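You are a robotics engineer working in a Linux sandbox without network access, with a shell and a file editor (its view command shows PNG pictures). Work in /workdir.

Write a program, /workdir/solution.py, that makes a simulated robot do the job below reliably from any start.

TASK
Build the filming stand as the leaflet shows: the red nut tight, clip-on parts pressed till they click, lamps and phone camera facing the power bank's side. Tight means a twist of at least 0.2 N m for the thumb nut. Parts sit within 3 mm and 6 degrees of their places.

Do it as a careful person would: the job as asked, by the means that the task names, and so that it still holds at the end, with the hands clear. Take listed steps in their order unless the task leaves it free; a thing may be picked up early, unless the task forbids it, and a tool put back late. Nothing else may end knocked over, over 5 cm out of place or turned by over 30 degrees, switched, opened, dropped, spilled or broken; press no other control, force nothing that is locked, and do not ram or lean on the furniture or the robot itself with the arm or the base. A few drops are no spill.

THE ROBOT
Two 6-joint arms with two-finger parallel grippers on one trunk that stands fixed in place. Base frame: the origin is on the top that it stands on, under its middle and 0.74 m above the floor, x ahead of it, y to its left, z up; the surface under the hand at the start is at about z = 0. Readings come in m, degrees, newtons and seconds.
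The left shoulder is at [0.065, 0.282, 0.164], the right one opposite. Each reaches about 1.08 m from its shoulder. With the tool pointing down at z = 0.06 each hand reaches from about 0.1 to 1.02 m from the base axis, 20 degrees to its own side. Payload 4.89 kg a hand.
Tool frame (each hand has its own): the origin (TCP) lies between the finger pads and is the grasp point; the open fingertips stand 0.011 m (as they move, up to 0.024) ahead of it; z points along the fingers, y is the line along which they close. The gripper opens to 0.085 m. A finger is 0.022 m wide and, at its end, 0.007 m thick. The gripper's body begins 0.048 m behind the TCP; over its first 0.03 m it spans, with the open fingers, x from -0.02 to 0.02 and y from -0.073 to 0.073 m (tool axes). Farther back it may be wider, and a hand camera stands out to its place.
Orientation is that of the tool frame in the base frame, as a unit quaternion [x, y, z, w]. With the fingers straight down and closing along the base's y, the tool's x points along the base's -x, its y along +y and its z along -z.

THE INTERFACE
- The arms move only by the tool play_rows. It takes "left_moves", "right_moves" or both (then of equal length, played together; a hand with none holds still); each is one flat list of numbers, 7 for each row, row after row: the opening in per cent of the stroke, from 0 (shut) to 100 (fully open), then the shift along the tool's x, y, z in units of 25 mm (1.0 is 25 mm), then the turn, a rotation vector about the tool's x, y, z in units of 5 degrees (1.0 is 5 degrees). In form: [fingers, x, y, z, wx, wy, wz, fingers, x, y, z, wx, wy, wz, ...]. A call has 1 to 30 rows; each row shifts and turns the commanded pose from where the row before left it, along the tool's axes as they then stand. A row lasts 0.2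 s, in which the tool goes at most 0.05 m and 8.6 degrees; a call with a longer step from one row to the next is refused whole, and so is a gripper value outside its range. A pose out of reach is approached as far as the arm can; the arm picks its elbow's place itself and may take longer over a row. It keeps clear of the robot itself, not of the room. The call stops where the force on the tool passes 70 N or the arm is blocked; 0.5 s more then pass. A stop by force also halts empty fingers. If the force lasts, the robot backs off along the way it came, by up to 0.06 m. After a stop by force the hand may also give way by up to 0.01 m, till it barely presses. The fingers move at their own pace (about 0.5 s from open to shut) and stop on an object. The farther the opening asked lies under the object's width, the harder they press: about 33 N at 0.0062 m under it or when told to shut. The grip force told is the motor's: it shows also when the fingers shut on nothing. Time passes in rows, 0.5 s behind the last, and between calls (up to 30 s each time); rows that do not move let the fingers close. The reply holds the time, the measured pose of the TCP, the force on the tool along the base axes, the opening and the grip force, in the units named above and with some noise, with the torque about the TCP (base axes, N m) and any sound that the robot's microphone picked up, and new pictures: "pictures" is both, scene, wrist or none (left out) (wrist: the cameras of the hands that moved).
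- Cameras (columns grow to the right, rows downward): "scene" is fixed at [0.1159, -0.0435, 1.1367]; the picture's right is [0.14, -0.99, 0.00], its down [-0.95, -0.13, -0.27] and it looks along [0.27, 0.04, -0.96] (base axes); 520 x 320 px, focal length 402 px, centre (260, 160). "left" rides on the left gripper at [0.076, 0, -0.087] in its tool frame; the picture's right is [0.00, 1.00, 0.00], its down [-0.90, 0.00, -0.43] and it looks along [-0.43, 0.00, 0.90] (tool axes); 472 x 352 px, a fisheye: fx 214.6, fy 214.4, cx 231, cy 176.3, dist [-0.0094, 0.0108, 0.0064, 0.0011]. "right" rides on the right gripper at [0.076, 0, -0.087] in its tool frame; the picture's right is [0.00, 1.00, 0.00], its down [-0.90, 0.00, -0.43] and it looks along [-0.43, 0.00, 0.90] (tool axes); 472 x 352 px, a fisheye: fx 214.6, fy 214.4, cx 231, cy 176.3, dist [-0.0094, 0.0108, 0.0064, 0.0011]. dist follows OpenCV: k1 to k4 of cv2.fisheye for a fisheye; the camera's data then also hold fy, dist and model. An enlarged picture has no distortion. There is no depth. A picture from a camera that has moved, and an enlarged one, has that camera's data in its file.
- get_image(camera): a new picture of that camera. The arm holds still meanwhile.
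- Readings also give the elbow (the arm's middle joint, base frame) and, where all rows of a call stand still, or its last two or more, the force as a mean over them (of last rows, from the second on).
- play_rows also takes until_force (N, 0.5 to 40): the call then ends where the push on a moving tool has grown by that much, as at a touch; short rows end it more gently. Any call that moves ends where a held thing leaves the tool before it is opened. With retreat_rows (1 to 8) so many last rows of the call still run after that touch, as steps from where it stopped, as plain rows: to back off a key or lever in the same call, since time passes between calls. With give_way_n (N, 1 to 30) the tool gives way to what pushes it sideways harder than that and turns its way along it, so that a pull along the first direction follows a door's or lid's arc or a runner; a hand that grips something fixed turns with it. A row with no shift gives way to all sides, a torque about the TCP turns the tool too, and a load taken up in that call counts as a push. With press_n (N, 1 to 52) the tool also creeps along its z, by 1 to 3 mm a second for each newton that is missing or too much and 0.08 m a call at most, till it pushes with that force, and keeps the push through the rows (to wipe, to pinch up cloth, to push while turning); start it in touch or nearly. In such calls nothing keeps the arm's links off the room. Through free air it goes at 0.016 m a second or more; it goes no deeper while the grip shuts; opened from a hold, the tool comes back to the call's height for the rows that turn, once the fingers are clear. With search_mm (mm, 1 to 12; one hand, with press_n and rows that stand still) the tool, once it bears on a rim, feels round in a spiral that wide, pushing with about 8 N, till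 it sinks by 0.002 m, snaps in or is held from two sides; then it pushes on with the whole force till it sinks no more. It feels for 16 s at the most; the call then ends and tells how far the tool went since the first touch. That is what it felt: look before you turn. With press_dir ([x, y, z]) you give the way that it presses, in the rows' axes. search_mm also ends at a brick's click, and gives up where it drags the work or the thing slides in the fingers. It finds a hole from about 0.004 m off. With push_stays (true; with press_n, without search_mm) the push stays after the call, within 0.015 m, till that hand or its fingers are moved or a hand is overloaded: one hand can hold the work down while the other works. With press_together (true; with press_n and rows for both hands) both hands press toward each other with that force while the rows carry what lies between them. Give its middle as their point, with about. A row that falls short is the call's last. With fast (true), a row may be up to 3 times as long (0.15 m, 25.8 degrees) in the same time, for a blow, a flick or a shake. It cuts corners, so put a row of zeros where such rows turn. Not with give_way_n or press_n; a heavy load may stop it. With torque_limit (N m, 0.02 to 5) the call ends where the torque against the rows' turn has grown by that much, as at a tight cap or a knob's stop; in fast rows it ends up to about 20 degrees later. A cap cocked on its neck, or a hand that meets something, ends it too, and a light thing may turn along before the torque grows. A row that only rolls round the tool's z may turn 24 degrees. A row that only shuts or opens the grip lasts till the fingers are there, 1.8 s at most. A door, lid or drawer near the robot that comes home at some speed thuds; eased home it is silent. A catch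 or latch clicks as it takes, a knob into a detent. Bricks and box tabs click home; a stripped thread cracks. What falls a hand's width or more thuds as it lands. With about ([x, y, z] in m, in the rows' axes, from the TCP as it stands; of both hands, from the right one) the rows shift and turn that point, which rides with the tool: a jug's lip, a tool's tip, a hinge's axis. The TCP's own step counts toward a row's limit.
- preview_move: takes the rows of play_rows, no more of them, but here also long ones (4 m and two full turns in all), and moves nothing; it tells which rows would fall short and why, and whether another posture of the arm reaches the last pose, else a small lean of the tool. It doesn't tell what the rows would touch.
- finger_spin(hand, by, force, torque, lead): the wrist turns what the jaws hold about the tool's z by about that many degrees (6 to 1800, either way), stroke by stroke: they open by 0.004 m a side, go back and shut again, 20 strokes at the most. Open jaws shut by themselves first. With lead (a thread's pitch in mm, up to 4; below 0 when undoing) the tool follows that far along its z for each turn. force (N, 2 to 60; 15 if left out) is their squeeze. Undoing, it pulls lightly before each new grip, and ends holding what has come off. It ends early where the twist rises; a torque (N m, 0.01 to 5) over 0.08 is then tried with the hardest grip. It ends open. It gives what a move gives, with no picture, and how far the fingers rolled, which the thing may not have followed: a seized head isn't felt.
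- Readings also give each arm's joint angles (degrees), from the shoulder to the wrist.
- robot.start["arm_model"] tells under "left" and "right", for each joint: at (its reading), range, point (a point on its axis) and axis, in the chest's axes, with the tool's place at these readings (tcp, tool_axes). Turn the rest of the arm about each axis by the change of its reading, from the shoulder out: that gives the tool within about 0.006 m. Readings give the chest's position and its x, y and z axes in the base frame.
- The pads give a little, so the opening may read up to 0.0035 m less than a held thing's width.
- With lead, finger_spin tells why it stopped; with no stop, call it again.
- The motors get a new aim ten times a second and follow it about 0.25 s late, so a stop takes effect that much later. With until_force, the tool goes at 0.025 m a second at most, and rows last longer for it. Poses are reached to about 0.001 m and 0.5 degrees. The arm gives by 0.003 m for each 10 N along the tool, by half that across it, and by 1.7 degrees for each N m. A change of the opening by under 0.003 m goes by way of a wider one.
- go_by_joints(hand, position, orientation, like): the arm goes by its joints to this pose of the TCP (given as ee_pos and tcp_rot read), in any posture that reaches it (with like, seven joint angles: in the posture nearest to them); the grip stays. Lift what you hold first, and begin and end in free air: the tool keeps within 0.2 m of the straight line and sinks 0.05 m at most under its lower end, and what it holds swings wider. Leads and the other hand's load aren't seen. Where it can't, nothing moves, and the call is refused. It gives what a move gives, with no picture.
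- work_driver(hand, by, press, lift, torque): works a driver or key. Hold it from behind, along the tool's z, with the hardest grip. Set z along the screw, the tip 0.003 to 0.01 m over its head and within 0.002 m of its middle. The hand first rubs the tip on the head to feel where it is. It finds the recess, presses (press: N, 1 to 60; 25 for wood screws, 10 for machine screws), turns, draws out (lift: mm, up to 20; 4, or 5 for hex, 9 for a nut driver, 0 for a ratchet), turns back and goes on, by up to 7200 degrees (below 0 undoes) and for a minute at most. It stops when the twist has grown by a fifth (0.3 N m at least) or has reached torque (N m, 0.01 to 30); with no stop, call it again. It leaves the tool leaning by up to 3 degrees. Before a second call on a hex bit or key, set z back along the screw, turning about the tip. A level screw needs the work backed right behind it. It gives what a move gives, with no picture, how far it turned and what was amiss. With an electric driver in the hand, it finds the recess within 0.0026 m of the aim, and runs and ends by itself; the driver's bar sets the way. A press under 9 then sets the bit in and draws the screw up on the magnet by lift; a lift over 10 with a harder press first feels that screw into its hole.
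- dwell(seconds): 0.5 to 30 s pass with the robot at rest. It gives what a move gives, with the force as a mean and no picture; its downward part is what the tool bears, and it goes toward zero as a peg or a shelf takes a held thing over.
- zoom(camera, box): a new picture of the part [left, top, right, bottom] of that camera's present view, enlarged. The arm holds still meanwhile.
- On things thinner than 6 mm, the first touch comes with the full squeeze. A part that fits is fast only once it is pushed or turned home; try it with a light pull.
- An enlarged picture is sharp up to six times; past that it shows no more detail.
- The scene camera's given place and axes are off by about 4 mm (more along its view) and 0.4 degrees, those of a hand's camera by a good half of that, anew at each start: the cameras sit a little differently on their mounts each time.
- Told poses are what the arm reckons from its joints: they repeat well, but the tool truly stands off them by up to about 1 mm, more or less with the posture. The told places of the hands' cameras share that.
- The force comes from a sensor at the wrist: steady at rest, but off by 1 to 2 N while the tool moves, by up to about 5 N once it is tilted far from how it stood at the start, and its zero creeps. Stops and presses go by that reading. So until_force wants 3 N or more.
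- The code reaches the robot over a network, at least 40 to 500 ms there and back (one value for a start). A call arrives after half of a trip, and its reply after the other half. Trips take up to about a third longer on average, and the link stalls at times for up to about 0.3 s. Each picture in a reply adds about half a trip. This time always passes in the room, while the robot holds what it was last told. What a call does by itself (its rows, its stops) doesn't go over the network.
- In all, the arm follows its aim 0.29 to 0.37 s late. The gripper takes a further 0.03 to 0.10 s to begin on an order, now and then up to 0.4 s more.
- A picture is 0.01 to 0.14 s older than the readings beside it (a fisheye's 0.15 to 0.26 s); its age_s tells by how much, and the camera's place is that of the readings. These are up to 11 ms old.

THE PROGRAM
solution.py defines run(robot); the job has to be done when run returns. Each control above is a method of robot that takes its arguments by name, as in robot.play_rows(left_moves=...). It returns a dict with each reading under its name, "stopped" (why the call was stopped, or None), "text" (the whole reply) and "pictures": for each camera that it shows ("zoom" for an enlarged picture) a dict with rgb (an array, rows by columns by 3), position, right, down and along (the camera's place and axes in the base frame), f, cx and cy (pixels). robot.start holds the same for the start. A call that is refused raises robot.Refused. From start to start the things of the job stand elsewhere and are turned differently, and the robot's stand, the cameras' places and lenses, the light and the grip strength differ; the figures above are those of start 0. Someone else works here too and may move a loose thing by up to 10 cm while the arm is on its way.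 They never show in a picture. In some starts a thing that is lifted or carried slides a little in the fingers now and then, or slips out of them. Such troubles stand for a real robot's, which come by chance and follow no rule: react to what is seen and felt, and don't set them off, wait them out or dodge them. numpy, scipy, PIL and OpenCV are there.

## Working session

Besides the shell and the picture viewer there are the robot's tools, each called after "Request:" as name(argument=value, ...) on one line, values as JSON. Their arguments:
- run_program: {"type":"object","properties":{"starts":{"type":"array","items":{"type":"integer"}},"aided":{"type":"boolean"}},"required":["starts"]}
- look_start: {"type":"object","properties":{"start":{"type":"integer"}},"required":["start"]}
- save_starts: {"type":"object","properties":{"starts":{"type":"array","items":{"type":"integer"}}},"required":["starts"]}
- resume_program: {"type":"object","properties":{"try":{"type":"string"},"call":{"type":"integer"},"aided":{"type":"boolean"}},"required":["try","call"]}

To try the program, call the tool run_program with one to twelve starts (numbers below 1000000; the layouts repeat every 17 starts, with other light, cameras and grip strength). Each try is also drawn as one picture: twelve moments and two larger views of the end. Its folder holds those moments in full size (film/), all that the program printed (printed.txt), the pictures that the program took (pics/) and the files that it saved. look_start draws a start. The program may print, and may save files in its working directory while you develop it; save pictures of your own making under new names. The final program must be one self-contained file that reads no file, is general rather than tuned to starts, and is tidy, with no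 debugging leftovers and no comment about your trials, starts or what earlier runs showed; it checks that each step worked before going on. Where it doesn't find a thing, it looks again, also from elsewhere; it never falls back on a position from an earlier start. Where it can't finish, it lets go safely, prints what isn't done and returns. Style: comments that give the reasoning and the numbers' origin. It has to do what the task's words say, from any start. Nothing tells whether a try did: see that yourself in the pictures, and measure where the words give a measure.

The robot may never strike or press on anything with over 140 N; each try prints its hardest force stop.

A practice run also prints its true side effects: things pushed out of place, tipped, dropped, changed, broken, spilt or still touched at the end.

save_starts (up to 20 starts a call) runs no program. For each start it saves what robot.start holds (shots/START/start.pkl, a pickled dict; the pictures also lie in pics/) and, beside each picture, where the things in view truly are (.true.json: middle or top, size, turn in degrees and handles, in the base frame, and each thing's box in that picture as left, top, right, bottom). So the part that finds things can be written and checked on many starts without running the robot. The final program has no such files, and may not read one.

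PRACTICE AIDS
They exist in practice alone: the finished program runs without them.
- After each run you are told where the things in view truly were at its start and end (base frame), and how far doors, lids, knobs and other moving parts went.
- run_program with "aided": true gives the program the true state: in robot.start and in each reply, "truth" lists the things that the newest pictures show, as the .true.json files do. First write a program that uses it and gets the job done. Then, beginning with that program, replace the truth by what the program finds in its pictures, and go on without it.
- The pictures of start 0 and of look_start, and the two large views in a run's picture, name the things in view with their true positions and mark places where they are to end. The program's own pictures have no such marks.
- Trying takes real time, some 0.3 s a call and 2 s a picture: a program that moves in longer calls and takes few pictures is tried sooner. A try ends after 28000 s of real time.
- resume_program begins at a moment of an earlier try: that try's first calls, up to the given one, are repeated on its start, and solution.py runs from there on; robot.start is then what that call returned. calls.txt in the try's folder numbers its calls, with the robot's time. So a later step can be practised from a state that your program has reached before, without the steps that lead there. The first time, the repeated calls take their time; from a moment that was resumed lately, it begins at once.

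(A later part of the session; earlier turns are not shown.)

Request:
run_program(starts=[2,4,5,8,11,12], aided=true)

```text
start 2: the program ran to its end; ended at 1159 s after 639 calls; force stops 0; side effects: fs foam is still touched; picture: runs/022_start2/film.png
truly, at the start (base frame, m): cast foot middle [0.346, -0.03, 0.02], turned 94.0 degrees; power bank middle [0.113, -0.029, 0.011], turned -70.0 degrees; cross bar middle [0.407, -0.187, 0.019], turned 179.0 degrees; purple phone middle [0.44, 0.282, 0.043], turned -94.0 degrees; blue filter middle [0.384, 0.329, 0.044], turned -94.0 degrees; orange filter middle [0.378, 0.247, 0.044], turned -94.0 degrees; square column middle [0.537, 0.242, 0.064], turned 165.0 degrees; thumb nut middle [0.191, 0.042, 0.006], turned -41.0 degrees; phone cradle middle [0.174, 0.299, 0.016], turned -150.0 degrees; video lamp middle [0.426, -0.329, 0.033], turned 18.0 degrees; video lamp middle [0.32, -0.503, 0.033], turned 137.0 degrees; microphone middle [0.145, -0.32, 0.038], turned 12.0 degrees; foam windshield middle [0.168, -0.229, 0.02], turned 53.0 degrees; leaflet middle [0.695, -0.117, 0.133], turned -86.0 degrees; slotted block middle [0.408, 0.249, 0.014], turned -94.0 degrees; bar rest middle [0.484, -0.088, 0.006], turned -91.0 degrees
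truly, at the end (base frame, m): cast foot middle [0.343, -0.033, 0.02], turned 96.0 degrees; power bank middle [0.379, -0.028, 0.027], turned -83.0 degrees; cross bar middle [0.355, -0.025, 0.144], turned 97.0 degrees; purple phone middle [0.44, 0.282, 0.043], turned -94.0 degrees; blue filter middle [0.384, 0.329, 0.044], turned -94.0 degrees; orange filter middle [0.378, 0.247, 0.044], turned -94.0 degrees; square column middle [0.328, -0.031, 0.094], turned 97.0 degrees; thumb nut middle [0.342, -0.026, 0.151], turned -75.0 degrees; phone cradle middle [0.375, -0.022, 0.153], turned -83.0 degrees; video lamp middle [0.379, -0.143, 0.181], turned 97.0 degrees; video lamp middle [0.349, 0.099, 0.167], turned 97.0 degrees; microphone middle [0.342, 0.036, 0.179], turned 48.0 degrees; foam windshield middle [0.312, -0.021, 0.253], turned 25.0 degrees; bar rest middle [0.485, -0.088, 0.006], turned -91.0 degrees; slotted block middle [0.408, 0.249, 0.014], turned -94.0 degrees; leaflet middle [0.695, -0.117, 0.133], turned -86.0 degrees
Trying again: the left lamp stopped -6 mm short of its seat.
Trying again: the windshield stopped 3 mm short of its seat.
Trying again: the windshield stopped 23 mm short of its seat.
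Trying again: the windshield stopped 6 mm short of its seat.
Trying again: the windshield stopped 7 mm short of its seat.
Trying again: the windshield stopped 8 mm short of its seat.
Trying again: the windshield stopped 7 mm short of its seat.
Trying again: the windshield stopped 8 mm short of its seat.
Trying again: the windshield and its place can't be made out.
GAVE UP 8 tries at the windshield failed

start 4: the program ran to its end; ended at 2793 s after 2616 calls; force stops 0; side effects: fs filter1 is still touched; picture: runs/022_start4/film.png
truly, at the start (base frame, m): cast foot middle [0.332, -0.026, 0.02], turned -126.0 degrees; power bank middle [0.246, 0.202, 0.011], turned -135.0 degrees; cross bar middle [0.55, 0.123, 0.016], turned -89.0 degrees; purple phone middle [0.447, 0.367, 0.043], turned -82.0 degrees; blue filter middle [0.382, 0.402, 0.044], turned -82.0 degrees; orange filter middle [0.393, 0.321, 0.044], turned -82.0 degrees; square column middle [0.26, 0.308, 0.064], turned -108.0 degrees; thumb nut middle [0.171, 0.087, 0.006], turned 142.0 degrees; phone cradle middle [0.184, 0.475, 0.016], turned -55.0 degrees; video lamp middle [0.145, -0.043, 0.033], turned 84.0 degrees; video lamp middle [0.312, -0.226, 0.033], turned -15.0 degrees; microphone middle [0.409, -0.223, 0.038], turned 103.0 degrees; foam windshield middle [0.545, -0.238, 0.02], turned -2.0 degrees; leaflet middle [0.714, 0.033, 0.133], turned -88.0 degrees; bar rest middle [0.49, -0.007, 0.006], turned -90.0 degrees; slotted block middle [0.422, 0.329, 0.014], turned -82.0 degrees
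truly, at the end (base frame, m): cast foot middle [0.332, -0.025, 0.02], turned -126.0 degrees; power bank middle [0.303, -0.005, 0.027], turned -126.0 degrees; cross bar middle [0.341, -0.035, 0.136], turned -129.0 degrees; purple phone middle [0.447, 0.367, 0.043], turned -82.0 degrees; blue filter middle [0.404, 0.068, 0.188], turned -129.0 degrees; orange filter middle [0.289, -0.089, 0.262], turned -128.0 degrees; square column middle [0.354, -0.043, 0.081], turned -126.0 degrees; thumb nut middle [0.351, -0.044, 0.14], turned 155.0 degrees; phone cradle middle [0.327, -0.024, 0.149], turned 51.0 degrees; video lamp middle [0.262, -0.129, 0.163], turned -129.0 degrees; video lamp middle [0.415, 0.061, 0.171], turned -129.0 degrees; microphone middle [0.313, -0.091, 0.17], turned 125.0 degrees; foam windshield middle [0.311, -0.092, 0.204], turned 9.0 degrees; bar rest middle [0.49, -0.007, 0.006], turned -90.0 degrees; leaflet middle [0.714, 0.033, 0.133], turned -88.0 degrees; slotted block middle [0.422, 0.329, 0.014], turned -82.0 degrees
Trying again: no hand can get at the cradle.
Trying again: no hand can get at the cradle.
Trying again: the windshield stopped 3 mm short of its seat.
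Trying again: the windshield stopped 8 mm short of its seat.
Trying again: the windshield stopped 9 mm short of its seat.
Trying again: the windshield stopped 8 mm short of its seat.
Trying again: the windshield stopped 7 mm short of its seat.
Trying again: the windshield stopped 5 mm short of its seat.
Trying again: the orange filter stopped 41 mm short of its seat.
Trying again: the orange filter and its place can't be made out.
Trying again: the orange filter and its place can't be made out.
Trying again: the orange filter and its place can't be made out.
Trying again: the orange filter and its place can't be made out.
Trying again: the orange filter and its place can't be made out.
Trying again: the orange filter and its place can't be made out.
Trying again: the orange filter and its place can't be made out.
GAVE UP 8 tries at the orange filter failed

start 5: the program ran to its end; ended at 1371 s after 607 calls; force stops 0; side effects: fs foam is still touched; picture: runs/022_start5/film.png
truly, at the start (base frame, m): cast foot middle [0.349, 0.03, 0.02], turned -99.0 degrees; power bank middle [0.301, 0.171, 0.011], turned -178.0 degrees; cross bar middle [0.503, -0.117, 0.022], turned -100.0 degrees; purple phone middle [0.453, 0.332, 0.043], turned -89.0 degrees; blue filter middle [0.393, 0.374, 0.044], turned -89.0 degrees; orange filter middle [0.394, 0.292, 0.044], turned -89.0 degrees; square column middle [0.545, 0.317, 0.064], turned -172.0 degrees; thumb nut middle [0.329, -0.111, 0.006], turned 137.0 degrees; phone cradle middle [0.322, 0.26, 0.016], turned 102.0 degrees; video lamp middle [0.316, -0.301, 0.033], turned -157.0 degrees; video lamp middle [0.218, -0.415, 0.033], turned -66.0 degrees; microphone middle [0.41, -0.258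, 0.038], turned -112.0 degrees; foam windshield middle [0.367, -0.197, 0.02], turned 121.0 degrees; bar rest middle [0.503, -0.117, 0.006], turned -100.0 degrees; leaflet middle [0.684, 0.019, 0.133], turned -93.0 degrees; slotted block middle [0.424, 0.296, 0.014], turned -89.0 degrees
truly, at the end (base frame, m): cast foot middle [0.349, 0.03, 0.02], turned -99.0 degrees; power bank middle [0.313, 0.035, 0.027], turned 81.0 degrees; cross bar middle [0.363, 0.027, 0.136], turned -100.0 degrees; purple phone middle [0.453, 0.332, 0.043], turned -89.0 degrees; blue filter middle [0.393, 0.374, 0.044], turned -89.0 degrees; orange filter middle [0.394, 0.292, 0.044], turned -89.0 degrees; square column middle [0.378, 0.025, 0.08], turned 171.0 degrees; thumb nut middle [0.377, 0.025, 0.14], turned 116.0 degrees; phone cradle middle [0.346, 0.03, 0.149], turned 81.0 degrees; video lamp middle [0.342, -0.093, 0.167], turned -99.0 degrees; video lamp middle [0.382, 0.148, 0.167], turned -99.0 degrees; microphone middle [0.368, -0.034, 0.172], turned -85.0 degrees; foam windshield middle [0.368, -0.035, 0.254], turned 154.0 degrees; bar rest middle [0.503, -0.117, 0.006], turned -100.0 degrees; leaflet middle [0.684, 0.019, 0.133], turned -93.0 degrees; slotted block middle [0.424, 0.296, 0.014], turned -89.0 degrees
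Trying again: the right lamp stopped -7 mm short of its seat.
Trying again: the windshield stopped 4 mm short of its seat.
Trying again: the windshield stopped 3 mm short of its seat.
Trying again: the windshield stopped 8 mm short of its seat.
Trying again: the windshield stopped 9 mm short of its seat.
Trying again: the windshield stopped 8 mm short of its seat.
Trying again: the windshield stopped 8 mm short of its seat.
Trying again: the windshield stopped 7 mm short of its seat.
Trying again: the windshield stopped 6 mm short of its seat.
GAVE UP 8 tries at the windshield failed

start 8: the program ran to its end; ended at 1285 s after 648 calls; force stops 0; side effects: fs foam is still touched; picture: runs/022_start8/film.png
truly, at the start (base frame, m): cast foot middle [0.35, 0.049, 0.02], turned -81.0 degrees; power bank middle [0.122, 0.09, 0.011], turned -151.0 degrees; cross bar middle [0.506, -0.01, 0.022], turned -91.0 degrees; purple phone middle [0.443, 0.402, 0.043], turned -72.0 degrees; blue filter middle [0.373, 0.424, 0.044], turned -72.0 degrees; orange filter middle [0.398, 0.346, 0.044], turned -72.0 degrees; square column middle [0.488, 0.262, 0.074], turned 106.0 degrees; thumb nut middle [0.366, -0.376, 0.006], turned -26.0 degrees; phone cradle middle [0.27, 0.364, 0.016], turned 147.0 degrees; video lamp middle [0.299, -0.326, 0.033], turned -141.0 degrees; video lamp middle [0.512, -0.306, 0.033], turned 8.0 degrees; microphone middle [0.391, -0.163, 0.038], turned -1.0 degrees; foam windshield middle [0.232, -0.105, 0.02], turned 99.0 degrees; slotted block middle [0.425, 0.359, 0.014], turned -72.0 degrees; bar rest middle [0.506, -0.01, 0.006], turned -91.0 degrees; leaflet middle [0.688, 0.112, 0.133], turned -85.0 degrees
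truly, at the end (base frame, m): cast foot middle [0.35, 0.049, 0.02], turned -82.0 degrees; power bank middle [0.314, 0.044, 0.027], turned -81.0 degrees; cross bar middle [0.361, 0.055, 0.136], turned -83.0 degrees; purple phone middle [0.443, 0.402, 0.043], turned -72.0 degrees; blue filter middle [0.373, 0.424, 0.044], turned -72.0 degrees; orange filter middle [0.398, 0.346, 0.044], turned -72.0 degrees; square column middle [0.377, 0.055, 0.081], turned 98.0 degrees; thumb nut middle [0.375, 0.056, 0.14], turned 1.0 degrees; phone cradle middle [0.344, 0.053, 0.149], turned 97.0 degrees; video lamp middle [0.373, -0.066, 0.17], turned -83.0 degrees; video lamp middle [0.345, 0.176, 0.164], turned -84.0 degrees; microphone middle [0.179, -0.001, 0.011], turned 101.0 degrees; foam windshield middle [0.401, 0.036, 0.25], turned 143.0 degrees; bar rest middle [0.506, -0.01, 0.006], turned -91.0 degrees; leaflet middle [0.688, 0.112, 0.133], turned -85.0 degrees; slotted block middle [0.425, 0.359, 0.014], turned -72.0 degrees
Trying again: the windshield stopped 5 mm short of its seat.
Trying again: the windshield stopped 13 mm short of its seat.
Trying again: the windshield and its place can't be made out.
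Trying again: the windshield and its place can't be made out.
Trying again: the windshield and its place can't be made out.
Trying again: the windshield and its place can't be made out.
Trying again: the windshield and its place can't be made out.
Trying again: the windshield and its place can't be made out.
GAVE UP 8 tries at the windshield failed

start 11: the program ran to its end; ended at 1097 s after 600 calls; force stops 0; side effects: fs foam is still touched; picture: runs/022_start11/film.png
truly, at the start (base frame, m): cast foot middle [0.294, -0.017, 0.02], turned 1.0 degrees; power bank middle [0.117, 0.285, 0.011], turned 43.0 degrees; cross bar middle [0.543, -0.213, 0.018], turned -90.0 degrees; purple phone middle [0.526, 0.177, 0.043], turned -104.0 degrees; blue filter middle [0.479, 0.233, 0.044], turned -104.0 degrees; orange filter middle [0.458, 0.154, 0.044], turned -104.0 degrees; square column middle [0.363, 0.088, 0.064], turned 88.0 degrees; thumb nut middle [0.367, -0.135, 0.006], turned 59.0 degrees; phone cradle middle [0.25, 0.121, 0.016], turned -140.0 degrees; video lamp middle [0.375, -0.198, 0.033], turned -16.0 degrees; video lamp middle [0.101, -0.258, 0.033], turned -29.0 degrees; microphone middle [0.232, -0.362, 0.038], turned 44.0 degrees; foam windshield middle [0.404, -0.361, 0.02], turned 24.0 degrees; leaflet middle [0.696, -0.111, 0.133], turned -89.0 degrees; slotted block middle [0.488, 0.15, 0.014], turned -104.0 degrees; bar rest middle [0.496, -0.101, 0.006], turned -91.0 degrees
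truly, at the end (base frame, m): cast foot middle [0.294, -0.017, 0.02], turned 1.0 degrees; power bank middle [0.294, -0.053, 0.027], turned 1.0 degrees; cross bar middle [0.294, -0.005, 0.136], turned -1.0 degrees; purple phone middle [0.526, 0.177, 0.043], turned -104.0 degrees; blue filter middle [0.479, 0.233, 0.044], turned -104.0 degrees; orange filter middle [0.458, 0.154, 0.044], turned -104.0 degrees; square column middle [0.294, 0.011, 0.08], turned 91.0 degrees; thumb nut middle [0.294, 0.009, 0.14], turned 49.0 degrees; phone cradle middle [0.294, -0.022, 0.149], turned 179.0 degrees; video lamp middle [0.416, -0.01, 0.165], turned -1.0 degrees; video lamp middle [0.172, -0.004, 0.168], turned -1.0 degrees; microphone middle [0.354, 0.008, 0.171], turned 71.0 degrees; foam windshield middle [0.357, 0.01, 0.249], turned 15.0 degrees; bar rest middle [0.496, -0.101, 0.006], turned -91.0 degrees; slotted block middle [0.488, 0.15, 0.014], turned -104.0 degrees; leaflet middle [0.696, -0.111, 0.133], turned -89.0 degrees
Trying again: the windshield stopped 6 mm short of its seat.
Trying again: the windshield stopped 5 mm short of its seat.
Trying again: the windshield stopped 8 mm short of its seat.
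Trying again: the windshield stopped 7 mm short of its seat.
Trying again: the windshield stopped 7 mm short of its seat.
Trying again: the windshield stopped 8 mm short of its seat.
Trying again: the windshield stopped 8 mm short of its seat.
Trying again: the windshield stopped 9 mm short of its seat.
GAVE UP 8 tries at the windshield failed

start 12: the program ran to its end; ended at 817 s after 525 calls; force stops 0; side effects: fs cradle is still touched; picture: runs/022_start12/film.png
truly, at the start (base frame, m): cast foot middle [0.221, 0.056, 0.02], turned -174.0 degrees; power bank middle [0.184, 0.256, 0.011], turned 11.0 degrees; cross bar middle [0.505, -0.032, 0.02], turned -84.0 degrees; purple phone middle [0.396, 0.32, 0.043], turned -89.0 degrees; blue filter middle [0.335, 0.362, 0.044], turned -89.0 degrees; orange filter middle [0.336, 0.28, 0.044], turned -89.0 degrees; square column middle [0.161, 0.346, 0.064], turned -147.0 degrees; thumb nut middle [0.092, -0.06, 0.006], turned -56.0 degrees; phone cradle middle [0.382, 0.098, 0.016], turned 164.0 degrees; video lamp middle [0.493, -0.438, 0.033], turned 82.0 degrees; video lamp middle [0.193, -0.27, 0.033], turned 48.0 degrees; microphone middle [0.313, -0.235, 0.038], turned -151.0 degrees; foam windshield middle [0.158, -0.129, 0.02], turned 13.0 degrees; leaflet middle [0.669, -0.019, 0.133], turned -92.0 degrees; bar rest middle [0.462, -0.046, 0.006], turned -87.0 degrees; slotted block middle [0.366, 0.285, 0.014], turned -89.0 degrees
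truly, at the end (base frame, m): cast foot middle [0.221, 0.056, 0.02], turned -174.0 degrees; power bank middle [0.217, 0.091, 0.027], turned 6.0 degrees; cross bar middle [0.215, 0.067, 0.171], turned -175.0 degrees; purple phone middle [0.396, 0.32, 0.043], turned -89.0 degrees; blue filter middle [0.335, 0.362, 0.044], turned -89.0 degrees; orange filter middle [0.336, 0.28, 0.044], turned -89.0 degrees; square column middle [0.215, 0.054, 0.115], turned -175.0 degrees; thumb nut middle [0.216, 0.053, 0.174], turned -92.0 degrees; phone cradle middle [0.214, 0.084, 0.185], turned -176.0 degrees; video lamp middle [0.493, -0.438, 0.033], turned 82.0 degrees; video lamp middle [0.193, -0.27, 0.033], turned 48.0 degrees; microphone middle [0.313, -0.235, 0.038], turned -151.0 degrees; foam windshield middle [0.158, -0.129, 0.02], turned 13.0 degrees; slotted block middle [0.366, 0.285, 0.014], turned -89.0 degrees; bar rest middle [0.462, -0.046, 0.006], turned -87.0 degrees
Trying again: the nut stands otherwise than was planned for.
Trying again: the cradle stands otherwise than was planned for.
Trying again: the cradle stopped -1 mm short of its seat.
Trying again: the left arm fell short by 9 mm (None).
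Trying again: the left arm fell short by 9 mm (None).
Trying again: the cradle and its place can't be made out.
Trying again: the cradle and its place can't be made out.
Trying again: the cradle and its place can't be made out.
Trying again: the cradle and its place can't be made out.
GAVE UP 8 tries at the cradle failed
```

```bash
cd /workdir; grep -v "^   #.* [lr]  p.* $" runs/022_start5/log.txt | cut -c1-210 | awk '/== windshield/{w=1} w{c++} c<40' 
```

```text
  spot bar rest 0.00 False  yaw 0 lean 0 *** WRONG 999 mm 0 deg
  spot left lamp 0.36 True [0.216, -0.411, 0.033] yaw -54 lean 0 *** WRONG 4 mm 12 deg
== power bank call 65 356s clicks 0
  look0 power bank: [0.0, 0.3, -0.2] [0.0, 0.0, 0.2] score 0.89 sup 0.73 seen 0.88 f855
  picked power bank left tilt 0 w43.9 F[0.0, -0.1, -1.1]
  look1 power bank held: [-0.3, 0.3, -0.1] [0.0, -0.0, 0.0] score 0.84 sup 0.74 seen 0.67 f603
  look2 power bank held: [-0.1, 0.3, -0.5] [0.0, 0.5, 0.1] score 0.90 sup 0.79 seen 0.67 f603
  look3 foot: [0.1, 0.3, 0.2] [0.0, 0.0, 0.4] score 0.83 sup 0.81 seen 0.51 f1009
   #96 t213 l {'until_force': 3.5} p[312.5, 35.9, 46.0] F[-0.3, -0.5, 0.7] M[0.08, -0.07, 0.0] w43.9 stopped in row 13: touch 
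  inserted: off [-0.4, 0.1, 0.3] [-0.0, 0.0, 0.2]
  look4 power bank: [-1.0, -0.4, 1.4] [-0.1, -0.2, 0.0] score 0.97 sup 0.97 seen 0.76 f855
   truth [([0.313, 0.036, 0.027], 82.0, 'tilt', 0, [0.016, 0.038])] noted [0.313, 0.0351, 0.0263]
== column call 100 462s clicks 0
  look5 column: [-0.0, -0.2, -0.0] [0.0, 0.0, -1.2] score 0.70 sup 0.65 seen 0.74 f1405
  picked column left tilt 0 w35.5 F[0.1, -0.4, -1.0]
  look6 column held: [-0.0, 0.1, -0.0] [-0.0, 0.1, 0.0] score 0.75 sup 0.73 seen 0.76 f870
  look7 column held: [0.2, -0.3, 0.3] [0.3, 0.4, -0.0] score 0.79 sup 0.70 seen 0.77 f870
  look8 foot: [-0.8, 0.1, -0.2] [0.0, 0.0, 0.0] score 0.79 sup 0.74 seen 0.75 f1325
   #128 t277 l {'until_force': 3.5} p[378.4, 26.0, 137.2] F[0.3, -2.7, -2.2] M[0.14, -0.08, -0.02] w35.5 stopped in row 30: touch ['snap']
  inserted: off [0.1, -0.0, 0.8] [0.1, -0.2, -0.4]
  look9 column: [0.3, -0.5, 0.8] [-0.3, -0.1, -0.3] score 0.78 sup 0.77 seen 0.73 f1390
   truth [([0.378, 0.026, 0.08], 171.0, 'tilt', 0, [0.016, 0.145])] noted [0.3785, 0.0261, 0.079]
  look10 nut: [-0.7, -0.6, -0.0] [0.0, 0.0, 0.0] score 0.85 sup 0.84 seen 1.00 f1410
  picked nut right tilt 0 w25.9 F[-0.2, -0.3, -1.5]
  look11 nut held: [0.0, -0.1, 0.0] [0.0, 0.0, 0.0] score 0.75 sup 0.72 seen 0.72 f1362
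  look12 nut held: [-0.8, -0.2, 1.2] [0.0, 2.8, 0.0] score 0.85 sup 0.86 seen 0.72 f1362
   #156 t337 r {'until_force': 3.5} p[239.4, -200.4, 27.7] F[0.0, -0.7, 0.0] M[0.12, -0.01, 0.01] w25.9 stopped in row 12: touch 
  put down
== bar call 159 608s clicks 1
  look13 bar: [-0.5, 0.2, -0.0] [0.3, 0.3, 0.0] score 0.86 sup 0.83 seen 0.81 f1232
  picked bar right tilt 0 w55.9 F[-0.3, -0.1, -2.2]
  look14 bar held: [-0.0, -0.3, 0.0] [-0.0, -0.0, -0.0] score 0.85 sup 0.83 seen 0.44 f809
  look15 bar held: [-0.1, -0.3, 0.1] [-0.1, -0.1, 0.0] score 0.86 sup 0.88 seen 0.44 f809
  look16 column: [1.0, 0.2, 0.1] [0.0, 0.0, -0.7] score 0.67 sup 0.65 seen 0.69 f1077
   #185 t393 r {'until_force': 3.5} p[364.6, 27.8, 147.1] F[0.3, -0.6, -1.4] M[0.1, 0.07, 0.01] w55.9 stopped in row 25: touch 
  inserted: off [0.1, 0.3, 1.0] [0.1, -0.1, -0.2]
  look17 bar: [-0.3, -0.1, 0.2] [-0.3, -0.1, -0.3] score 0.87 sup 0.80 seen 0.75 f1232
   truth [([0.365, 0.028, 0.136], -99.0, 'tilt', 0, [0.126, 0.146])] noted [0.3648, 0.0274, 0.1347]
== nut call 190 686s clicks 1
  look18 nut: [-0.3, -0.1, -0.0] [0.0, 0.0, 0.0] score 0.86 sup 0.85 seen 1.00 f1390
  picked nut right tilt 0 w25.9 F[0.2, -0.4, -0.7]
  look19 nut held: [-0.0, -0.1, 0.0] [-0.0, 0.0, -0.0] score 0.74 sup 0.72 seen 0.72 f1364
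  look20 nut held: [-0.8, -0.1, 1.2] [0.0, 3.0, 0.0] score 0.85 sup 0.86 seen 0.72 f1364
  look21 bar: [-0.2, -0.0, 0.6] [-0.2, 0.2, -0.2] score 0.76 sup 0.70 seen 0.70 f1004
   #214 t442 r {'until_force': 3.5} p[378.8, 25.5, 170.1] F[-0.7, -0.2, 0.4] M[0.01, -0.02, 0.01] w25.9 stopped in row 8: touch 
  inserted: off [-0.3, -0.0, 7.8] [-0.2, 0.2, -0.3]
   #215 t446 r {'torque_limit': 0.08} p[378.3, 25.2, 169.6] F[-1.7, -2.8, -1.8] M[0.09, 0.09, 0.02] w25.9  
   #220 t463 r {'torque_limit': 0.08} p[378.5, 25.7, 168.6] F[-2.9, 1.8, -0.4] M[0.07, -0.1, 0.01] w26.9  
   #225 t478 r {'torque_limit': 0.08} p[378.8, 25.8, 167.1] F[-2.9, 2.3, -0.2] M[-0.06, -0.21, 0.03] w26.9  
   #230 t496 r {'torque_limit': 0.08} p[378.0, 25.3, 166.6] F[0.0, 0.2, -3.0] M[0.02, -0.04, 0.01] w25.9  
   #235 t514 r {'torque_limit': 0.08} p[378.7, 26.0, 166.4] F[-2.4, 2.9, 0.5] M[-0.02, -0.01, 0.03] w26.9  
   #240 t533 r {'torque_limit': 0.08} p[378.2, 25.5, 164.4] F[0.4, -0.2, -2.7] M[0.11, 0.01, -0.02] w26.9  
   #245 t549 r {'torque_limit': 0.08} p[378.6, 25.5, 163.9] F[-2.4, 1.6, -0.3] M[0.1, -0.06, 0.03] w25.9  
   #250 t561 r {'torque_limit': 0.08} p[378.2, 25.6, 163.0] F[0.0, -0.4, -0.4] M[0.08, 0.08, -0.23] w25.9 stopped in row 9: the torque grew by the amount asked ['pop']
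   #256 t571 r {'until_force': 7} p[378.1, 25.4, 163.3] F[0.3, -0.4, 0.2] M[0.06, 0.06, 0.01] w25.9 stopped in row 5: touch ['snap']
  look22 nut: [0.4, 0.0, 1.2] [-0.1, -0.1, -0.0] score 0.89 sup 0.88 seen 0.79 f1390
   truth [([0.379, 0.026, 0.14], 115.0, 'tilt', 0, [0.134, 0.145])] noted [0.3786, 0.0253, 0.1391]
== cradle call 261 921s clicks 1
  look23 cradle: [0.6, -0.5, 0.0] [0.0, 0.0, -0.1] score 0.92 sup 0.91 seen 0.79 f1012
  picked cradle left tilt 0 w19.9 F[-0.2, -0.4, -0.9]
  look24 cradle held: [0.0, 0.2, -0.0] [0.0, -0.0, -0.0] score 0.79 sup 0.78 seen 0.85 f710
  look25 cradle held: [0.2, 0.2, -0.3] [-0.0, 0.1, -0.0] score 0.79 sup 0.82 seen 0.85 f710
  look26 bar: [-0.6, 0.1, -0.2] [-0.4, -0.0, 0.2] score 0.88 sup 0.84 seen 0.45 f1174
   #292 t640 l {'until_force': 3.5} p[348.5, 31.3, 179.3] F[-0.3, -0.3, -0.5] M[-0.03, 0.05, -0.01] w19.9 stopped in row 10: touch 
   #293 t643 l {'until_force': 6} p[348.2, 31.1, 172.5] F[-0.5, -0.8, -2.7] M[-0.03, -0.12, -0.02] w19.9 stopped in row 10: touch ['snap']
  inserted: off [-0.3, -0.3, 0.1] [-0.3, -0.3, 0.2]
  look27 cradle: [-0.1, -0.3, 0.5] [0.4, 0.1, 0.2] score 0.87 sup 0.72 seen 0.75 f1012
   truth [([0.348, 0.031, 0.15], 81.0, 'tilt', 0, [0.134, 0.165])] noted [0.3484, 0.0308, 0.1493]
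== microphone call 297 999s clicks 2
  look28 microphone: [-0.8, -0.6, 0.1] [0.0, 0.0, 0.0] score 0.80 sup 0.73 seen 0.95 f1410
  picked microphone right tilt 0 w16.1 F[0.0, -0.7, -1.2]
  look29 microphone held: [-0.1, -0.3, -0.0] [0.0, -0.0, -0.0] score 0.88 sup 0.86 seen 0.65 f959
  look30 microphone held: [0.2, -0.3, -0.7] [0.0, -0.4, -0.0] score 0.89 sup 0.88 seen 0.64 f959
  look31 bar: [0.0, -0.2, 0.3] [-0.0, -0.0, -0.4] score 0.90 sup 0.88 seen 0.68 f1129
   #324 t700 r {'until_force': 3.5} p[370.4, -34.1, 200.9] F[-0.7, 0.8, -0.8] M[-0.13, -0.03, 0.03] w16.1 stopped in row 18: touch ['snap']
  inserted: off [-0.3, -0.8, 0.5] [0.2, -0.2, -0.0]
  look32 microphone: [0.7, -0.3, 0.7] [0.3, -0.4, -0.0] score 0.80 sup 0.79 seen 0.85 f1410
   truth [([0.37, -0.033, 0.172], -91.0, 'tilt', 0, [0.134, 0.209])] noted [0.3701, -0.0336, 0.1711]
== left lamp call 328 1064s clicks 3
  look33 left lamp: [-0.5, -1.4, -0.3] [0.0, 0.0, -0.3] score 0.78 sup 0.73 seen 0.94 f1190
  picked left lamp left tilt 0 w54.0 F[-0.2, 0.0, -1.5]
  look34 left lamp held: [-0.1, -0.0, 0.0] [0.0, -0.0, -0.0] score 0.65 sup 0.56 seen 0.80 f735
  look35 left lamp held: [0.7, 0.1, 1.0] [0.1, 1.9, -0.0] score 0.84 sup 0.82 seen 0.65 f735
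  look36 bar: [-0.1, 0.0, -0.3] [-0.3, -0.1, 0.6] score 0.73 sup 0.66 seen 0.33 f1186
   #366 t785 l {'until_force': 3.5} p[388.9, 147.8, 192.9] F[-0.9, -0.1, 0.9] M[0.0, -0.12, -0.04] w54.0 stopped in row 17: touch ['snap']
  inserted: off [0.5, -0.4, -0.1] [0.2, -0.0, 0.1]
  look37 left lamp: [-0.2, -0.2, -0.2] [1.1, 0.1, -0.0] score 0.85 sup 0.72 seen 0.91 f1188
   truth [([0.316, -0.301, 0.033], -157.0, 'tilt', 0, [0.0, 0.066]), ([0.383, 0.149, 0.167], -99.0, 'tilt', 0, [0.134, 0.2])] noted [0.3828, 0.1489, 0.1667]
== right lamp call 370 1160s clicks 4
  look38 right lamp: [1.0, 0.5, -0.3] [0.0, 0.0, -0.2] score 0.90 sup 0.89 seen 0.96 f1186
  picked right lamp right tilt 0 w54.0 F[0.5, -0.4, -1.7]
  look39 right lamp held: [-0.1, -0.3, -0.0] [0.0, 0.0, 0.0] score 0.78 sup 0.78 seen 0.89 f736
  look40 right lamp held: [-0.7, -0.3, -0.2] [0.0, -0.5, -0.1] score 0.81 sup 0.80 seen 0.89 f736
  look41 bar: [0.1, 0.3, 0.6] [-0.1, 0.2, -0.5] score 0.81 sup 0.76 seen 0.34 f1164
   #395 t839 r {'until_force': 3.5} p[347.6, -93.0, 192.2] F[0.1, -0.3, -2.3] M[-0.12, -0.08, -0.03] w54.0 stopped in row 17: touch ['snap, pop']
   #396 t841 r {'until_force': 6} p[347.4, -93.5, 191.7] F[0.1, -0.4, 0.1] M[-0.06, -0.06, -0.04] w54.0 stopped in row 5: touch 
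   #397 t843 r {'until_force': 9} p[348.1, -93.7, 191.5] F[0.8, -1.0, 0.2] M[-0.04, 0.0, -0.02] w54.0 stopped in row 6: touch 
   #398 t845 r {'until_force': 13} p[347.8, -93.7, 191.4] F[0.2, -0.6, 0.1] M[-0.08, -0.13, -0.04] w54.0 stopped in row 6: touch 
   new keys {'the right tool went since the first touch': '[0.0009, -0.0095, -0.0067]'}
   #399 t863 r {'press_n': 8, 'search_mm': 4, 'press_dir': [-0.01, -0.01, 1.0]} p[348.7, -102.9, 185.0] F[1.4, 1.9, 1.0] M[-0.26, -0.16, -0.01] w54.0 stopped in row 2: it sank and bears again, or is held from t
       ['the right tool went since the first touch: [0.0009, -0.0095, -0.0067]', 'stopped in row 2 (right hand): it sank and bears again, or is held from two sides; the commanded pose is now the measured one']
   #402 t870 r  p[348.7, -103.6, 225.5] F[0.2, -0.4, -1.4] M[0.08, 0.03, -0.02] w54.0  ['pop']
  inserted: off [0.8, -10.9, 33.3] [3.7, 0.1, 0.9]
!! Trying again: the right lamp stopped -7 mm short of its seat.
  look42 right lamp held: [0.0, -0.1, -0.0] [-0.0, 0.0, 0.0] score 0.58 sup 0.48 seen 0.89 f729
  look43 right lamp held: [-0.8, -0.1, -2.1] [0.2, -1.5, 0.0] score 0.85 sup 0.84 seen 0.90 f729
  look44 bar: [-0.0, -2.8, 0.4] [1.2, -0.4, 0.7] score 0.80 sup 0.75 seen 0.38 f1177
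   #421 t900 r {'until_force': 3.5} p[345.5, -92.1, 192.9] F[0.6, 0.1, -0.5] M[-0.05, 0.03, -0.01] w54.0 stopped in row 16: touch 
   #422 t903 r {'until_force': 6} p[345.9, -92.4, 191.0] F[1.2, -1.1, -1.6] M[-0.12, -0.12, -0.11] w54.0 stopped in row 5: touch ['snap']
  inserted: off [0.0, -0.5, -0.3] [-0.4, -0.4, -0.3]
  look45 right lamp: [2.4, 0.4, -2.1] [0.1, 0.4, -0.5] score 0.86 sup 0.84 seen 0.87 f1172
   truth [([0.342, -0.094, 0.167], -99.0, 'tilt', 0, [0.133, 0.2]), ([0.382, 0.147, 0.167], -99.0, 'tilt', 0, [0.134, 0.201])] noted [0.3417, -0.0915, 0.1679]
== windshield call 426 1328s clicks 4
  look46 windshield: [-0.7, 0.1, 0.0] [0.0, 0.0, 0.0] score 0.67 sup 0.60 seen 1.00 f1415
  picked windshield right tilt 0 w31.9 F[-0.2, 0.0, -1.5]
  look47 windshield held: [-0.2, -0.2, -0.0] [-0.0, -0.0, -0.0] score 0.64 sup 0.57 seen 0.75 f1088
  look48 windshield held: [0.7, -0.2, -3.3] [0.0, -6.2, -0.0] score 0.68 sup 0.61 seen 0.73 f1088
  look49 microphone: [2.8, 0.5, -0.0] [0.0, 0.0, 0.0] score 0.73 sup 0.73 seen 0.64 f1373
   #449 t954 r {'until_force': 3.5} p[368.1, -35.9, 216.6] F[0.3, -0.8, 3.0] M[-0.01, -0.06, -0.02] w31.9  ['snap']
   #450 t956 r {'until_force': 3.5} p[367.7, -35.7, 216.6] F[0.8, 0.2, 0.6] M[0.04, 0.0, -0.02] w31.9 stopped in row 4: touch 
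   #451 t958 r {'until_force': 6} p[368.2, -35.8, 216.6] F[0.4, -0.3, 0.6] M[0.11, 0.0, -0.02] w31.9 stopped in row 5: touch 
   #452 t960 r {'until_force': 9} p[368.2, -35.8, 216.6] F[0.7, -0.2, 0.2] M[0.29, -0.06, -0.05] w31.9 stopped in row 6: touch 
   #453 t963 r {'until_force': 13} p[368.5, -35.7, 216.6] F[0.5, 0.6, -0.3] M[0.09, -0.03, -0.03] w31.9 stopped in row 7: touch 
   #454 t980 r {'press_n': 8, 'search_mm': 4, 'press_dir': [0.0, 0.0, 1.0]} p[370.3, -35.5, 215.9] F[0.0, -0.5, 5.5] M[0.17, -0.02, 0.02] w31.9  
       ['the right tool went since the first touch: [0.0023, -0.0003, -0.0008]']
   #455 t982 r {'until_force': 6} p[369.9, -35.6, 215.8] F[0.2, 0.8, -0.8] M[0.1, -0.15, -0.04] w31.9 stopped in row 5: touch 
   #456 t985 r {'until_force': 13} p[370.3, -35.4, 215.8] F[0.9, 0.4, 0.1] M[0.1, 0.06, -0.02] w31.9 stopped in row 8: touch 
   #457 t989 r  p[370.0, -36.1, 266.3] F[0.1, -0.2, -0.8] M[0.04, 0.0, -0.03] w31.9  ['pop']
  inserted: off [2.4, -0.7, 54.6] [-0.0, 0.4, 2.9]
!! Trying again: the windshield stopped 4 mm short of its seat.
  look50 windshield held: [-0.4, -0.0, -0.1] [-0.0, 0.0, -0.0] score 0.62 sup 0.56 seen 0.75 f1088
  look51 windshield held: [0.9, -0.0, -3.7] [0.0, -6.0, -0.0] score 0.68 sup 0.59 seen 0.72 f1088
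  look52 microphone: [0.5, -2.8, 0.0] [0.0, 0.0, 0.0] score 0.61 sup 0.60 seen 0.63 f1357
   #470 t1013 r {'until_force': 3.5} p[364.9, -35.3, 215.8] F[0.3, -0.4, 1.5] M[0.0, -0.02, 0.0] w31.9  ['snap']
   #471 t1014 r {'until_force': 3.5} p[365.4, -35.6, 215.7] F[0.6, -0.2, 0.6] M[0.05, -0.13, -0.03] w31.9 stopped in row 3: touch 
   #472 t1016 r {'until_force': 6} p[365.6, -35.6, 215.8] F[0.9, -0.2, 1.0] M[0.04, -0.07, -0.03] w31.9 stopped in row 5: touch 
   #473 t1019 r {'until_force': 9} p[365.5, -35.5, 215.7] F[0.8, -1.2, 0.4] M[0.05, -0.11, -0.04] w31.9 stopped in row 7: touch 
   #474 t1021 r {'until_force': 13} p[365.9, -36.3, 215.6] F[0.2, 0.2, 1.1] M[-0.02, -0.1, -0.03] w31.9 stopped in row 8: touch 
   #475 t1039 r {'press_n': 8, 'search_mm': 4, 'press_dir': [0.01, 0.01, 1.0]} p[368.8, -35.0, 215.0] F[0.2, -1.4, 5.7] M[0.12, -0.01, -0.03] w31.9  
       ['the right tool went since the first touch: [0.0034, 0.0009, -0.0006]']
   #476 t1041 r {'until_force': 6} p[368.5, -35.4, 214.8] F[0.4, 0.7, 0.1] M[0.07, -0.04, -0.01] w31.9 stopped in row 4: touch 
   #477 t1043 r {'until_force': 13} p[368.4, -35.3, 214.7] F[0.0, -0.4, 0.2] M[0.19, 0.03, -0.01] w31.9 stopped in row 8: touch 
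   #478 t1047 r  p[368.1, -34.8, 266.2] F[0.5, -0.2, -0.9] M[0.05, 0.08, 0.01] w31.9  ['pop']
  inserted: off [3.7, 1.0, 54.5] [-0.1, -0.2, 2.8]
!! Trying again: the windshield stopped 3 mm short of its seat.
  look53 windshield held: [-0.0, 0.1, -0.0] [0.0, 0.0, -0.0] score 0.50 sup 0.43 seen 0.75 f1100
  look54 windshield held: [1.8, 0.0, -4.9] [-0.0, -6.4, 0.0] score 0.69 sup 0.61 seen 0.72 f1100
  look55 microphone: [-0.5, 2.7, -0.0] [0.0, 0.0, 0.0] score 0.70 sup 0.69 seen 0.68 f1357
   #492 t1070 r {'until_force': 3.5} p[370.5, -32.1, 226.5] F[0.9, 1.0, -1.3] M[-0.09, 0.13, -0.01] w31.9 stopped in row 17: touch 
   #493 t1072 r {'until_force': 6} p[370.0, -32.1, 225.6] F[0.6, 0.5, -1.4] M[-0.03, 0.06, -0.01] w31.9 stopped in row 5: touch 
   #494 t1074 r {'until_force': 9} p[370.3, -32.4, 224.1] F[1.3, 0.3, -0.9] M[0.05, 0.11, -0.04] w31.9 stopped in row 8: touch 
```

```bash
cd /workdir
for s in 2 4 5 8 11 12; do echo "--- $s"; grep -E "WRONG|^==|snap|pop" runs/022_start$s/log.txt | sed -E "s/^   #([0-9]+) t[0-9]+ [lr] (\{[^}]*\})? .*(\['.*)/   #\1 \2 \3/; s/'until_force': //; s/^== (.*) call.*clicks/\n\1/" | tr '\n' ' ' | cut -c1-1500; echo; done; grep -A32 "== cradle" runs/022_start12/log.txt | cut -c1-200
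```

```text
--- 2
  spot foot 0.56 True [0.345, -0.026, 0.02] yaw 94 lean 0 *** WRONG 4 mm -0 deg   spot column 0.45 True [0.535, 0.241, 0.074] yaw 75 lean 0 *** WRONG 10 mm 0 deg   spot right lamp 0.19 False  yaw 0 lean 0 *** WRONG 999 mm 0 deg   spot column 0.45 True [0.536, 0.241, 0.074] yaw 75 lean 0 *** WRONG 10 mm 0 deg  power bank 0  column 0    #127 {6} ['snap']  bar 1  nut 1    #232 {'torque_limit': 0.08} ['pop']    #241  ['snap']    #242  ['pop']    #243 {7} ['snap']  cradle 1    #284 {3.5} ['snap']  microphone 2    #321 {9} ['snap']  left lamp 3    #353 {3.5} ['snap']    #357 {'press_n': 8, 'search_mm': 4, 'press_dir': [-0.01, -0.0, 1.0]} ['pop']        ['the right tool went since the first touch: [0.0035, -0.0115, -0.0082]', 'heard: pop']    #360  ['pop']    #378 {6} ['snap, snap']    #379  ['pop']  right lamp 3    #411 {3.5} ['snap']  windshield 4    #451 {13} ['snap']    #455  ['pop']    #506 {'press_n': 8, 'search_mm': 4, 'press_dir': [-0.11, 0.04, 0.99]} ['snap']        ['the left tool went since the first touch: [0.0021, -0.0015, -0.0068]', 'heard: snap', 'stopped in row 2 (left hand): it sank and bears again, or is held from two sides; the commanded pose is now the measured one']    #509  ['pop']    #525 {'press_n': 8, 'search_mm': 4, 'press_dir': [-0.16, 0.06, 0.99]} ['snap']        ['the left tool went since the first touch: [0.0, -0.0011, -0.0061]', 'heard: snap', 'stopped in row 2 (left hand): it sank and bears again, or is held from two sides; the commanded pose is now t

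--- 4
  spot column 0.42 True [0.257, 0.305, 0.064] yaw 73 lean 0 *** WRONG 5 mm 1 deg   spot right lamp 0.38 True [0.137, -0.043, 0.033] yaw -96 lean 0 *** WRONG 8 mm -180 deg   spot phone 0.15 False  yaw 0 lean 0 *** WRONG 999 mm 0 deg   spot column 0.42 True [0.26, 0.309, 0.064] yaw 65 lean 0 *** WRONG 1 mm -7 deg  power bank 0  column 0    #142 {6} ['snap']  bar 1  nut 1    #265  ['pop']    #271 {7} ['snap']  cradle 1    #2055 {3.5} ['snap']  microphone 2    #2088 {3.5} ['snap']  left lamp 3    #2120 {3.5} ['snap']  right lamp 4    #2154 {3.5} ['snap']  windshield 5    #2188 {6} ['snap']    #2191 {'press_n': 8, 'search_mm': 4, 'press_dir': [0.0, -0.01, 1.0]} ['pop']        ['the right tool went since the first touch: [-0.0021, 0.0027, -0.0022]', 'heard: pop']    #2194  ['pop']    #2216 {13} ['snap']    #2217  ['pop']    #2237 {'press_n': 8, 'search_mm': 4, 'press_dir': [-0.17, -0.02, 0.98]} ['snap']        ['the right tool went since the first touch: [0.0006, -0.0026, -0.005]', 'heard: snap', 'stopped in row 2 (right hand): it sank and bears again, or is held from two sides; the commanded pose is now the measured one']    #2240  ['pop']    #2261 {'press_n': 8, 'search_mm': 4, 'press_dir': [-0.23, -0.02, 0.97]} ['snap']        ['the right tool went since the first touch: [0.0009, -0.0014, -0.0027]', 'heard: snap', 'stopped in row 2 (right hand): it sank and bears again, or is held from two sides; the commanded pose is now the measured one']    #2264  ['pop']    #2277 {6} ['snap'

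--- 5
  spot bar rest 0.00 False  yaw 0 lean 0 *** WRONG 999 mm 0 deg   spot left lamp 0.36 True [0.216, -0.411, 0.033] yaw -54 lean 0 *** WRONG 4 mm 12 deg  power bank 0  column 0    #128 {3.5} ['snap']  bar 1  nut 1    #250 {'torque_limit': 0.08} ['pop']    #256 {7} ['snap']  cradle 1    #293 {6} ['snap']  microphone 2    #324 {3.5} ['snap']  left lamp 3    #366 {3.5} ['snap']  right lamp 4    #395 {3.5} ['snap, pop']    #402  ['pop']    #422 {6} ['snap']  windshield 4    #449 {3.5} ['snap']    #457  ['pop']    #470 {3.5} ['snap']    #478  ['pop']    #496 {'press_n': 8, 'search_mm': 4, 'press_dir': [-0.11, 0.01, 0.99]} ['snap']        ['the right tool went since the first touch: [-0.0011, 0.0004, -0.0072]', 'heard: snap', 'stopped in row 2 (right hand): it sank and bears again, or is held from two sides; the commanded pose is now the measured one']    #499  ['pop']    #515 {'press_n': 8, 'search_mm': 4, 'press_dir': [-0.18, -0.0, 0.98]} ['snap']        ['the right tool went since the first touch: [0.0004, -0.0007, -0.0034]', 'heard: snap', 'stopped in row 2 (right hand): it sank and bears again, or is held from two sides; the commanded pose is now the measured one']    #518  ['pop']    #539 {13} ['snap']    #543  ['pop']    #558 {9} ['snap']    #563  ['pop']    #579 {6} ['snap']    #585  ['pop']    #598 {6} ['snap']    #604  ['pop'] 

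--- 8
  spot bar rest 0.00 False  yaw 0 lean 0 *** WRONG 999 mm 0 deg  power bank 0  column 0    #129 {6} ['snap']  bar 1  nut 1    #235  ['pop']    #242 {7} ['snap']  cradle 1    #275 {3.5} ['snap']  microphone 2    #307 {3.5} ['snap']  left lamp 3    #335 {3.5} ['snap']  right lamp 4    #364 {3.5} ['pop']    #365 {6} ['snap, snap']  windshield 5    #399 {6} ['snap, pop']    #405  ['pop']    #424  ['pop, thud'] 

--- 11
  spot foot 0.45 True [0.3, -0.013, 0.019] yaw 1 lean 0 *** WRONG 7 mm 0 deg   spot column 0.46 True [0.367, 0.091, 0.064] yaw -1 lean 0 *** WRONG 5 mm 1 deg   spot bar 0.43 True [0.542, -0.213, 0.022] yaw -90 lean 20 *** WRONG 4 mm -0 deg  power bank 0  column 0    #139 {6} ['snap']  bar 1  nut 1    #252  ['pop']    #259 {7} ['snap']  cradle 1    #293 {3.5} ['snap']  microphone 2    #332 {3.5} ['snap']  left lamp 3    #370 {6} ['snap']  right lamp 4    #401 {3.5} ['snap']  windshield 5    #435 {3.5} ['snap']    #439 {'press_n': 8, 'search_mm': 4, 'press_dir': [0.0, -0.01, 1.0]} ['pop']        ['the right tool went since the first touch: [-0.0017, 0.0026, -0.0003]', 'heard: pop']    #442  ['pop']    #459 {6} ['snap']    #465  ['pop']    #487 {'press_n': 8, 'search_mm': 4, 'press_dir': [-0.09, -0.01, 1.0]} ['snap']        ['the right tool went since the first touch: [0.0008, 0.0024, -0.0052]', 'heard: snap', 'stopped in row 2 (right hand): it sank and bears again, or is held from two sides; the commanded pose is now the measured one']    #490  ['pop']    #507 {3.5} ['snap']    #514  ['pop']    #533 {9} ['snap']    #538  ['pop']    #552 {3.5} ['snap']    #559  ['pop']    #573 {9} ['snap']    #578  ['pop']    #591 {6} ['snap']    #597  ['pop'] 

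--- 12
  spot foot 0.57 True [0.227, 0.058, 0.02] yaw -174 lean 0 *** WRONG 6 mm 0 deg   spot column 0.22 False  yaw 0 lean 0 *** WRONG 999 mm 0 deg  power bank 0  column 0    #133 {6} ['snap']  bar 1  nut 1    #274 {'torque_limit': 0.08} ['pop']    #285 {7} ['snap']  cradle 1    #331 {'press_n': 8, 'search_mm': 4, 'press_dir': [-0.51, 0.0, 0.86]} ['snap, pop']        ['the left tool went since the first touch: [0.0035, 0.0027, -0.0021]', 'heard: snap, pop'] 

== cradle call 290 904s clicks 1
  look24 cradle: [-0.8, 0.7, 0.1] [0.0, 0.0, 0.1] score 0.96 sup 0.96 seen 0.96 f1048
!! Trying again: the cradle stands otherwise than was planned for.
  look25 cradle: [0.6, 0.2, 0.0] [0.0, 0.0, 0.1] score 0.96 sup 0.95 seen 0.98 f1047
  picked cradle left tilt -30 w20.0 F[-0.3, -2.0, 0.4]
  look26 cradle held: [0.1, -0.3, 0.0] [0.0, -0.0, -0.0] score 0.62 sup 0.61 seen 0.72 f704
  look27 cradle held: [0.4, -0.7, 0.1] [-0.1, 0.4, -0.0] score 0.75 sup 0.70 seen 0.70 f704
  look28 bar: [-2.6, 2.4, -0.2] [-0.6, -0.2, -1.2] score 0.81 sup 0.74 seen 0.33 f1160
   #327 t565 l {'until_force': 3.5} p[231.4, 56.6, 183.5] F[-0.9, -1.5, 1.3] M[0.16, -0.08, -0.11] w20.0 stopped in row 8: touch 
   #328 t567 l {'until_force': 6} p[231.3, 56.7, 183.2] F[-0.8, -1.2, 2.1] M[0.16, -0.12, -0.11] w20.0 stopped in row 4: touch 
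   #329 t568 l {'until_force': 9} p[231.3, 56.7, 183.5] F[-0.7, -1.5, 2.9] M[0.2, -0.06, -0.13] w20.0 stopped in row 4: touch 
   #330 t570 l {'until_force': 13} p[231.0, 56.7, 182.8] F[-0.9, -0.6, -0.1] M[0.14, -0.03, -0.08] w20.0 stopped in row 7: touch 
   new keys {'the left tool went since the first touch': '[0.0035, 0.0027, -0.0021]'}
   #331 t588 l {'press_n': 8, 'search_mm': 4, 'press_dir': [-0.51, 0.0, 0.86]} p[234.4, 59.4, 174.3] F[-5.0, 0.2, 11.7] M[0.12, 0.54, -0.36] w20.0  ['snap, pop']
       ['the left tool went since the first touch: [0.0035, 0.0027, -0.0021]', 'heard: snap, pop']
   #332 t590 l {'until_force': 6} p[233.9, 59.1, 174.5] F[-1.5, -1.7, 2.0] M[0.01, 0.0, -0.15] w20.0 stopped in row 4: touch 
   #333 t592 l {'until_force': 13} p[234.2, 59.5, 174.4] F[-1.6, -2.1, 2.1] M[0.02, 0.1, -0.19] w20.0 stopped in row 6: touch 
  inserted: off [3.7, 2.4, 35.0] [0.2, 0.3, 0.8]
!! Trying again: the cradle stopped -1 mm short of its seat.
  look29 cradle held: [0.1, -0.1, 0.0] [0.0, 0.0, -0.0] score 0.74 sup 0.69 seen 0.71 f699
  look30 cradle held: [0.3, -0.1, 0.1] [-0.1, 0.5, 0.2] score 0.76 sup 0.71 seen 0.71 f699
  look31 bar: [-4.4, 0.4, -0.1] [0.3, 0.0, 0.0] score 0.11 sup 0.11 seen 0.41 f1127
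  look32 cradle held: [0.0, 0.0, -0.0] [-0.0, 0.0, 0.0] score 0.76 sup 0.72 seen 0.71 f699
  look33 cradle held: [0.4, 0.0, -0.1] [-0.1, 0.8, 0.2] score 0.81 sup 0.72 seen 0.71 f699
  look34 bar: [-2.3, -4.0, -0.2] [-0.5, 0.1, -3.9] score 0.15 sup 0.15 seen 0.58 f1140
  look35 cradle held: [-0.0, -0.0, 0.0] [0.0, 0.0, -0.0] score 0.72 sup 0.62 seen 0.71 f699
  look36 cradle held: [0.1, -0.0, -0.0] [-0.1, 0.4, 0.2] score 0.78 sup 0.58 seen 0.71 f699
  look37 bar: [6.0, -1.5, -0.1] [-0.0, -0.0, -1.2] score 0.25 sup 0.25 seen 0.43 f1186
  look38 cradle held: [0.0, 0.0, -0.0] [0.0, 0.0, -0.0] score 0.75 sup 0.65 seen 0.72 f699
  look39 cradle held: [0.4, -0.0, -0.1] [-0.1, 0.9, 0.2] score 0.81 sup 0.67 seen 0.71 f699
  look40 bar: [5.5, -8.3, -0.3] [-0.3, 0.0, -0.1] score 0.60 sup 0.47 seen 0.29 f1142
!! Trying again: the left arm fell short by 9 mm (None).
!! Trying again: the left arm fell short by 9 mm (None).
```

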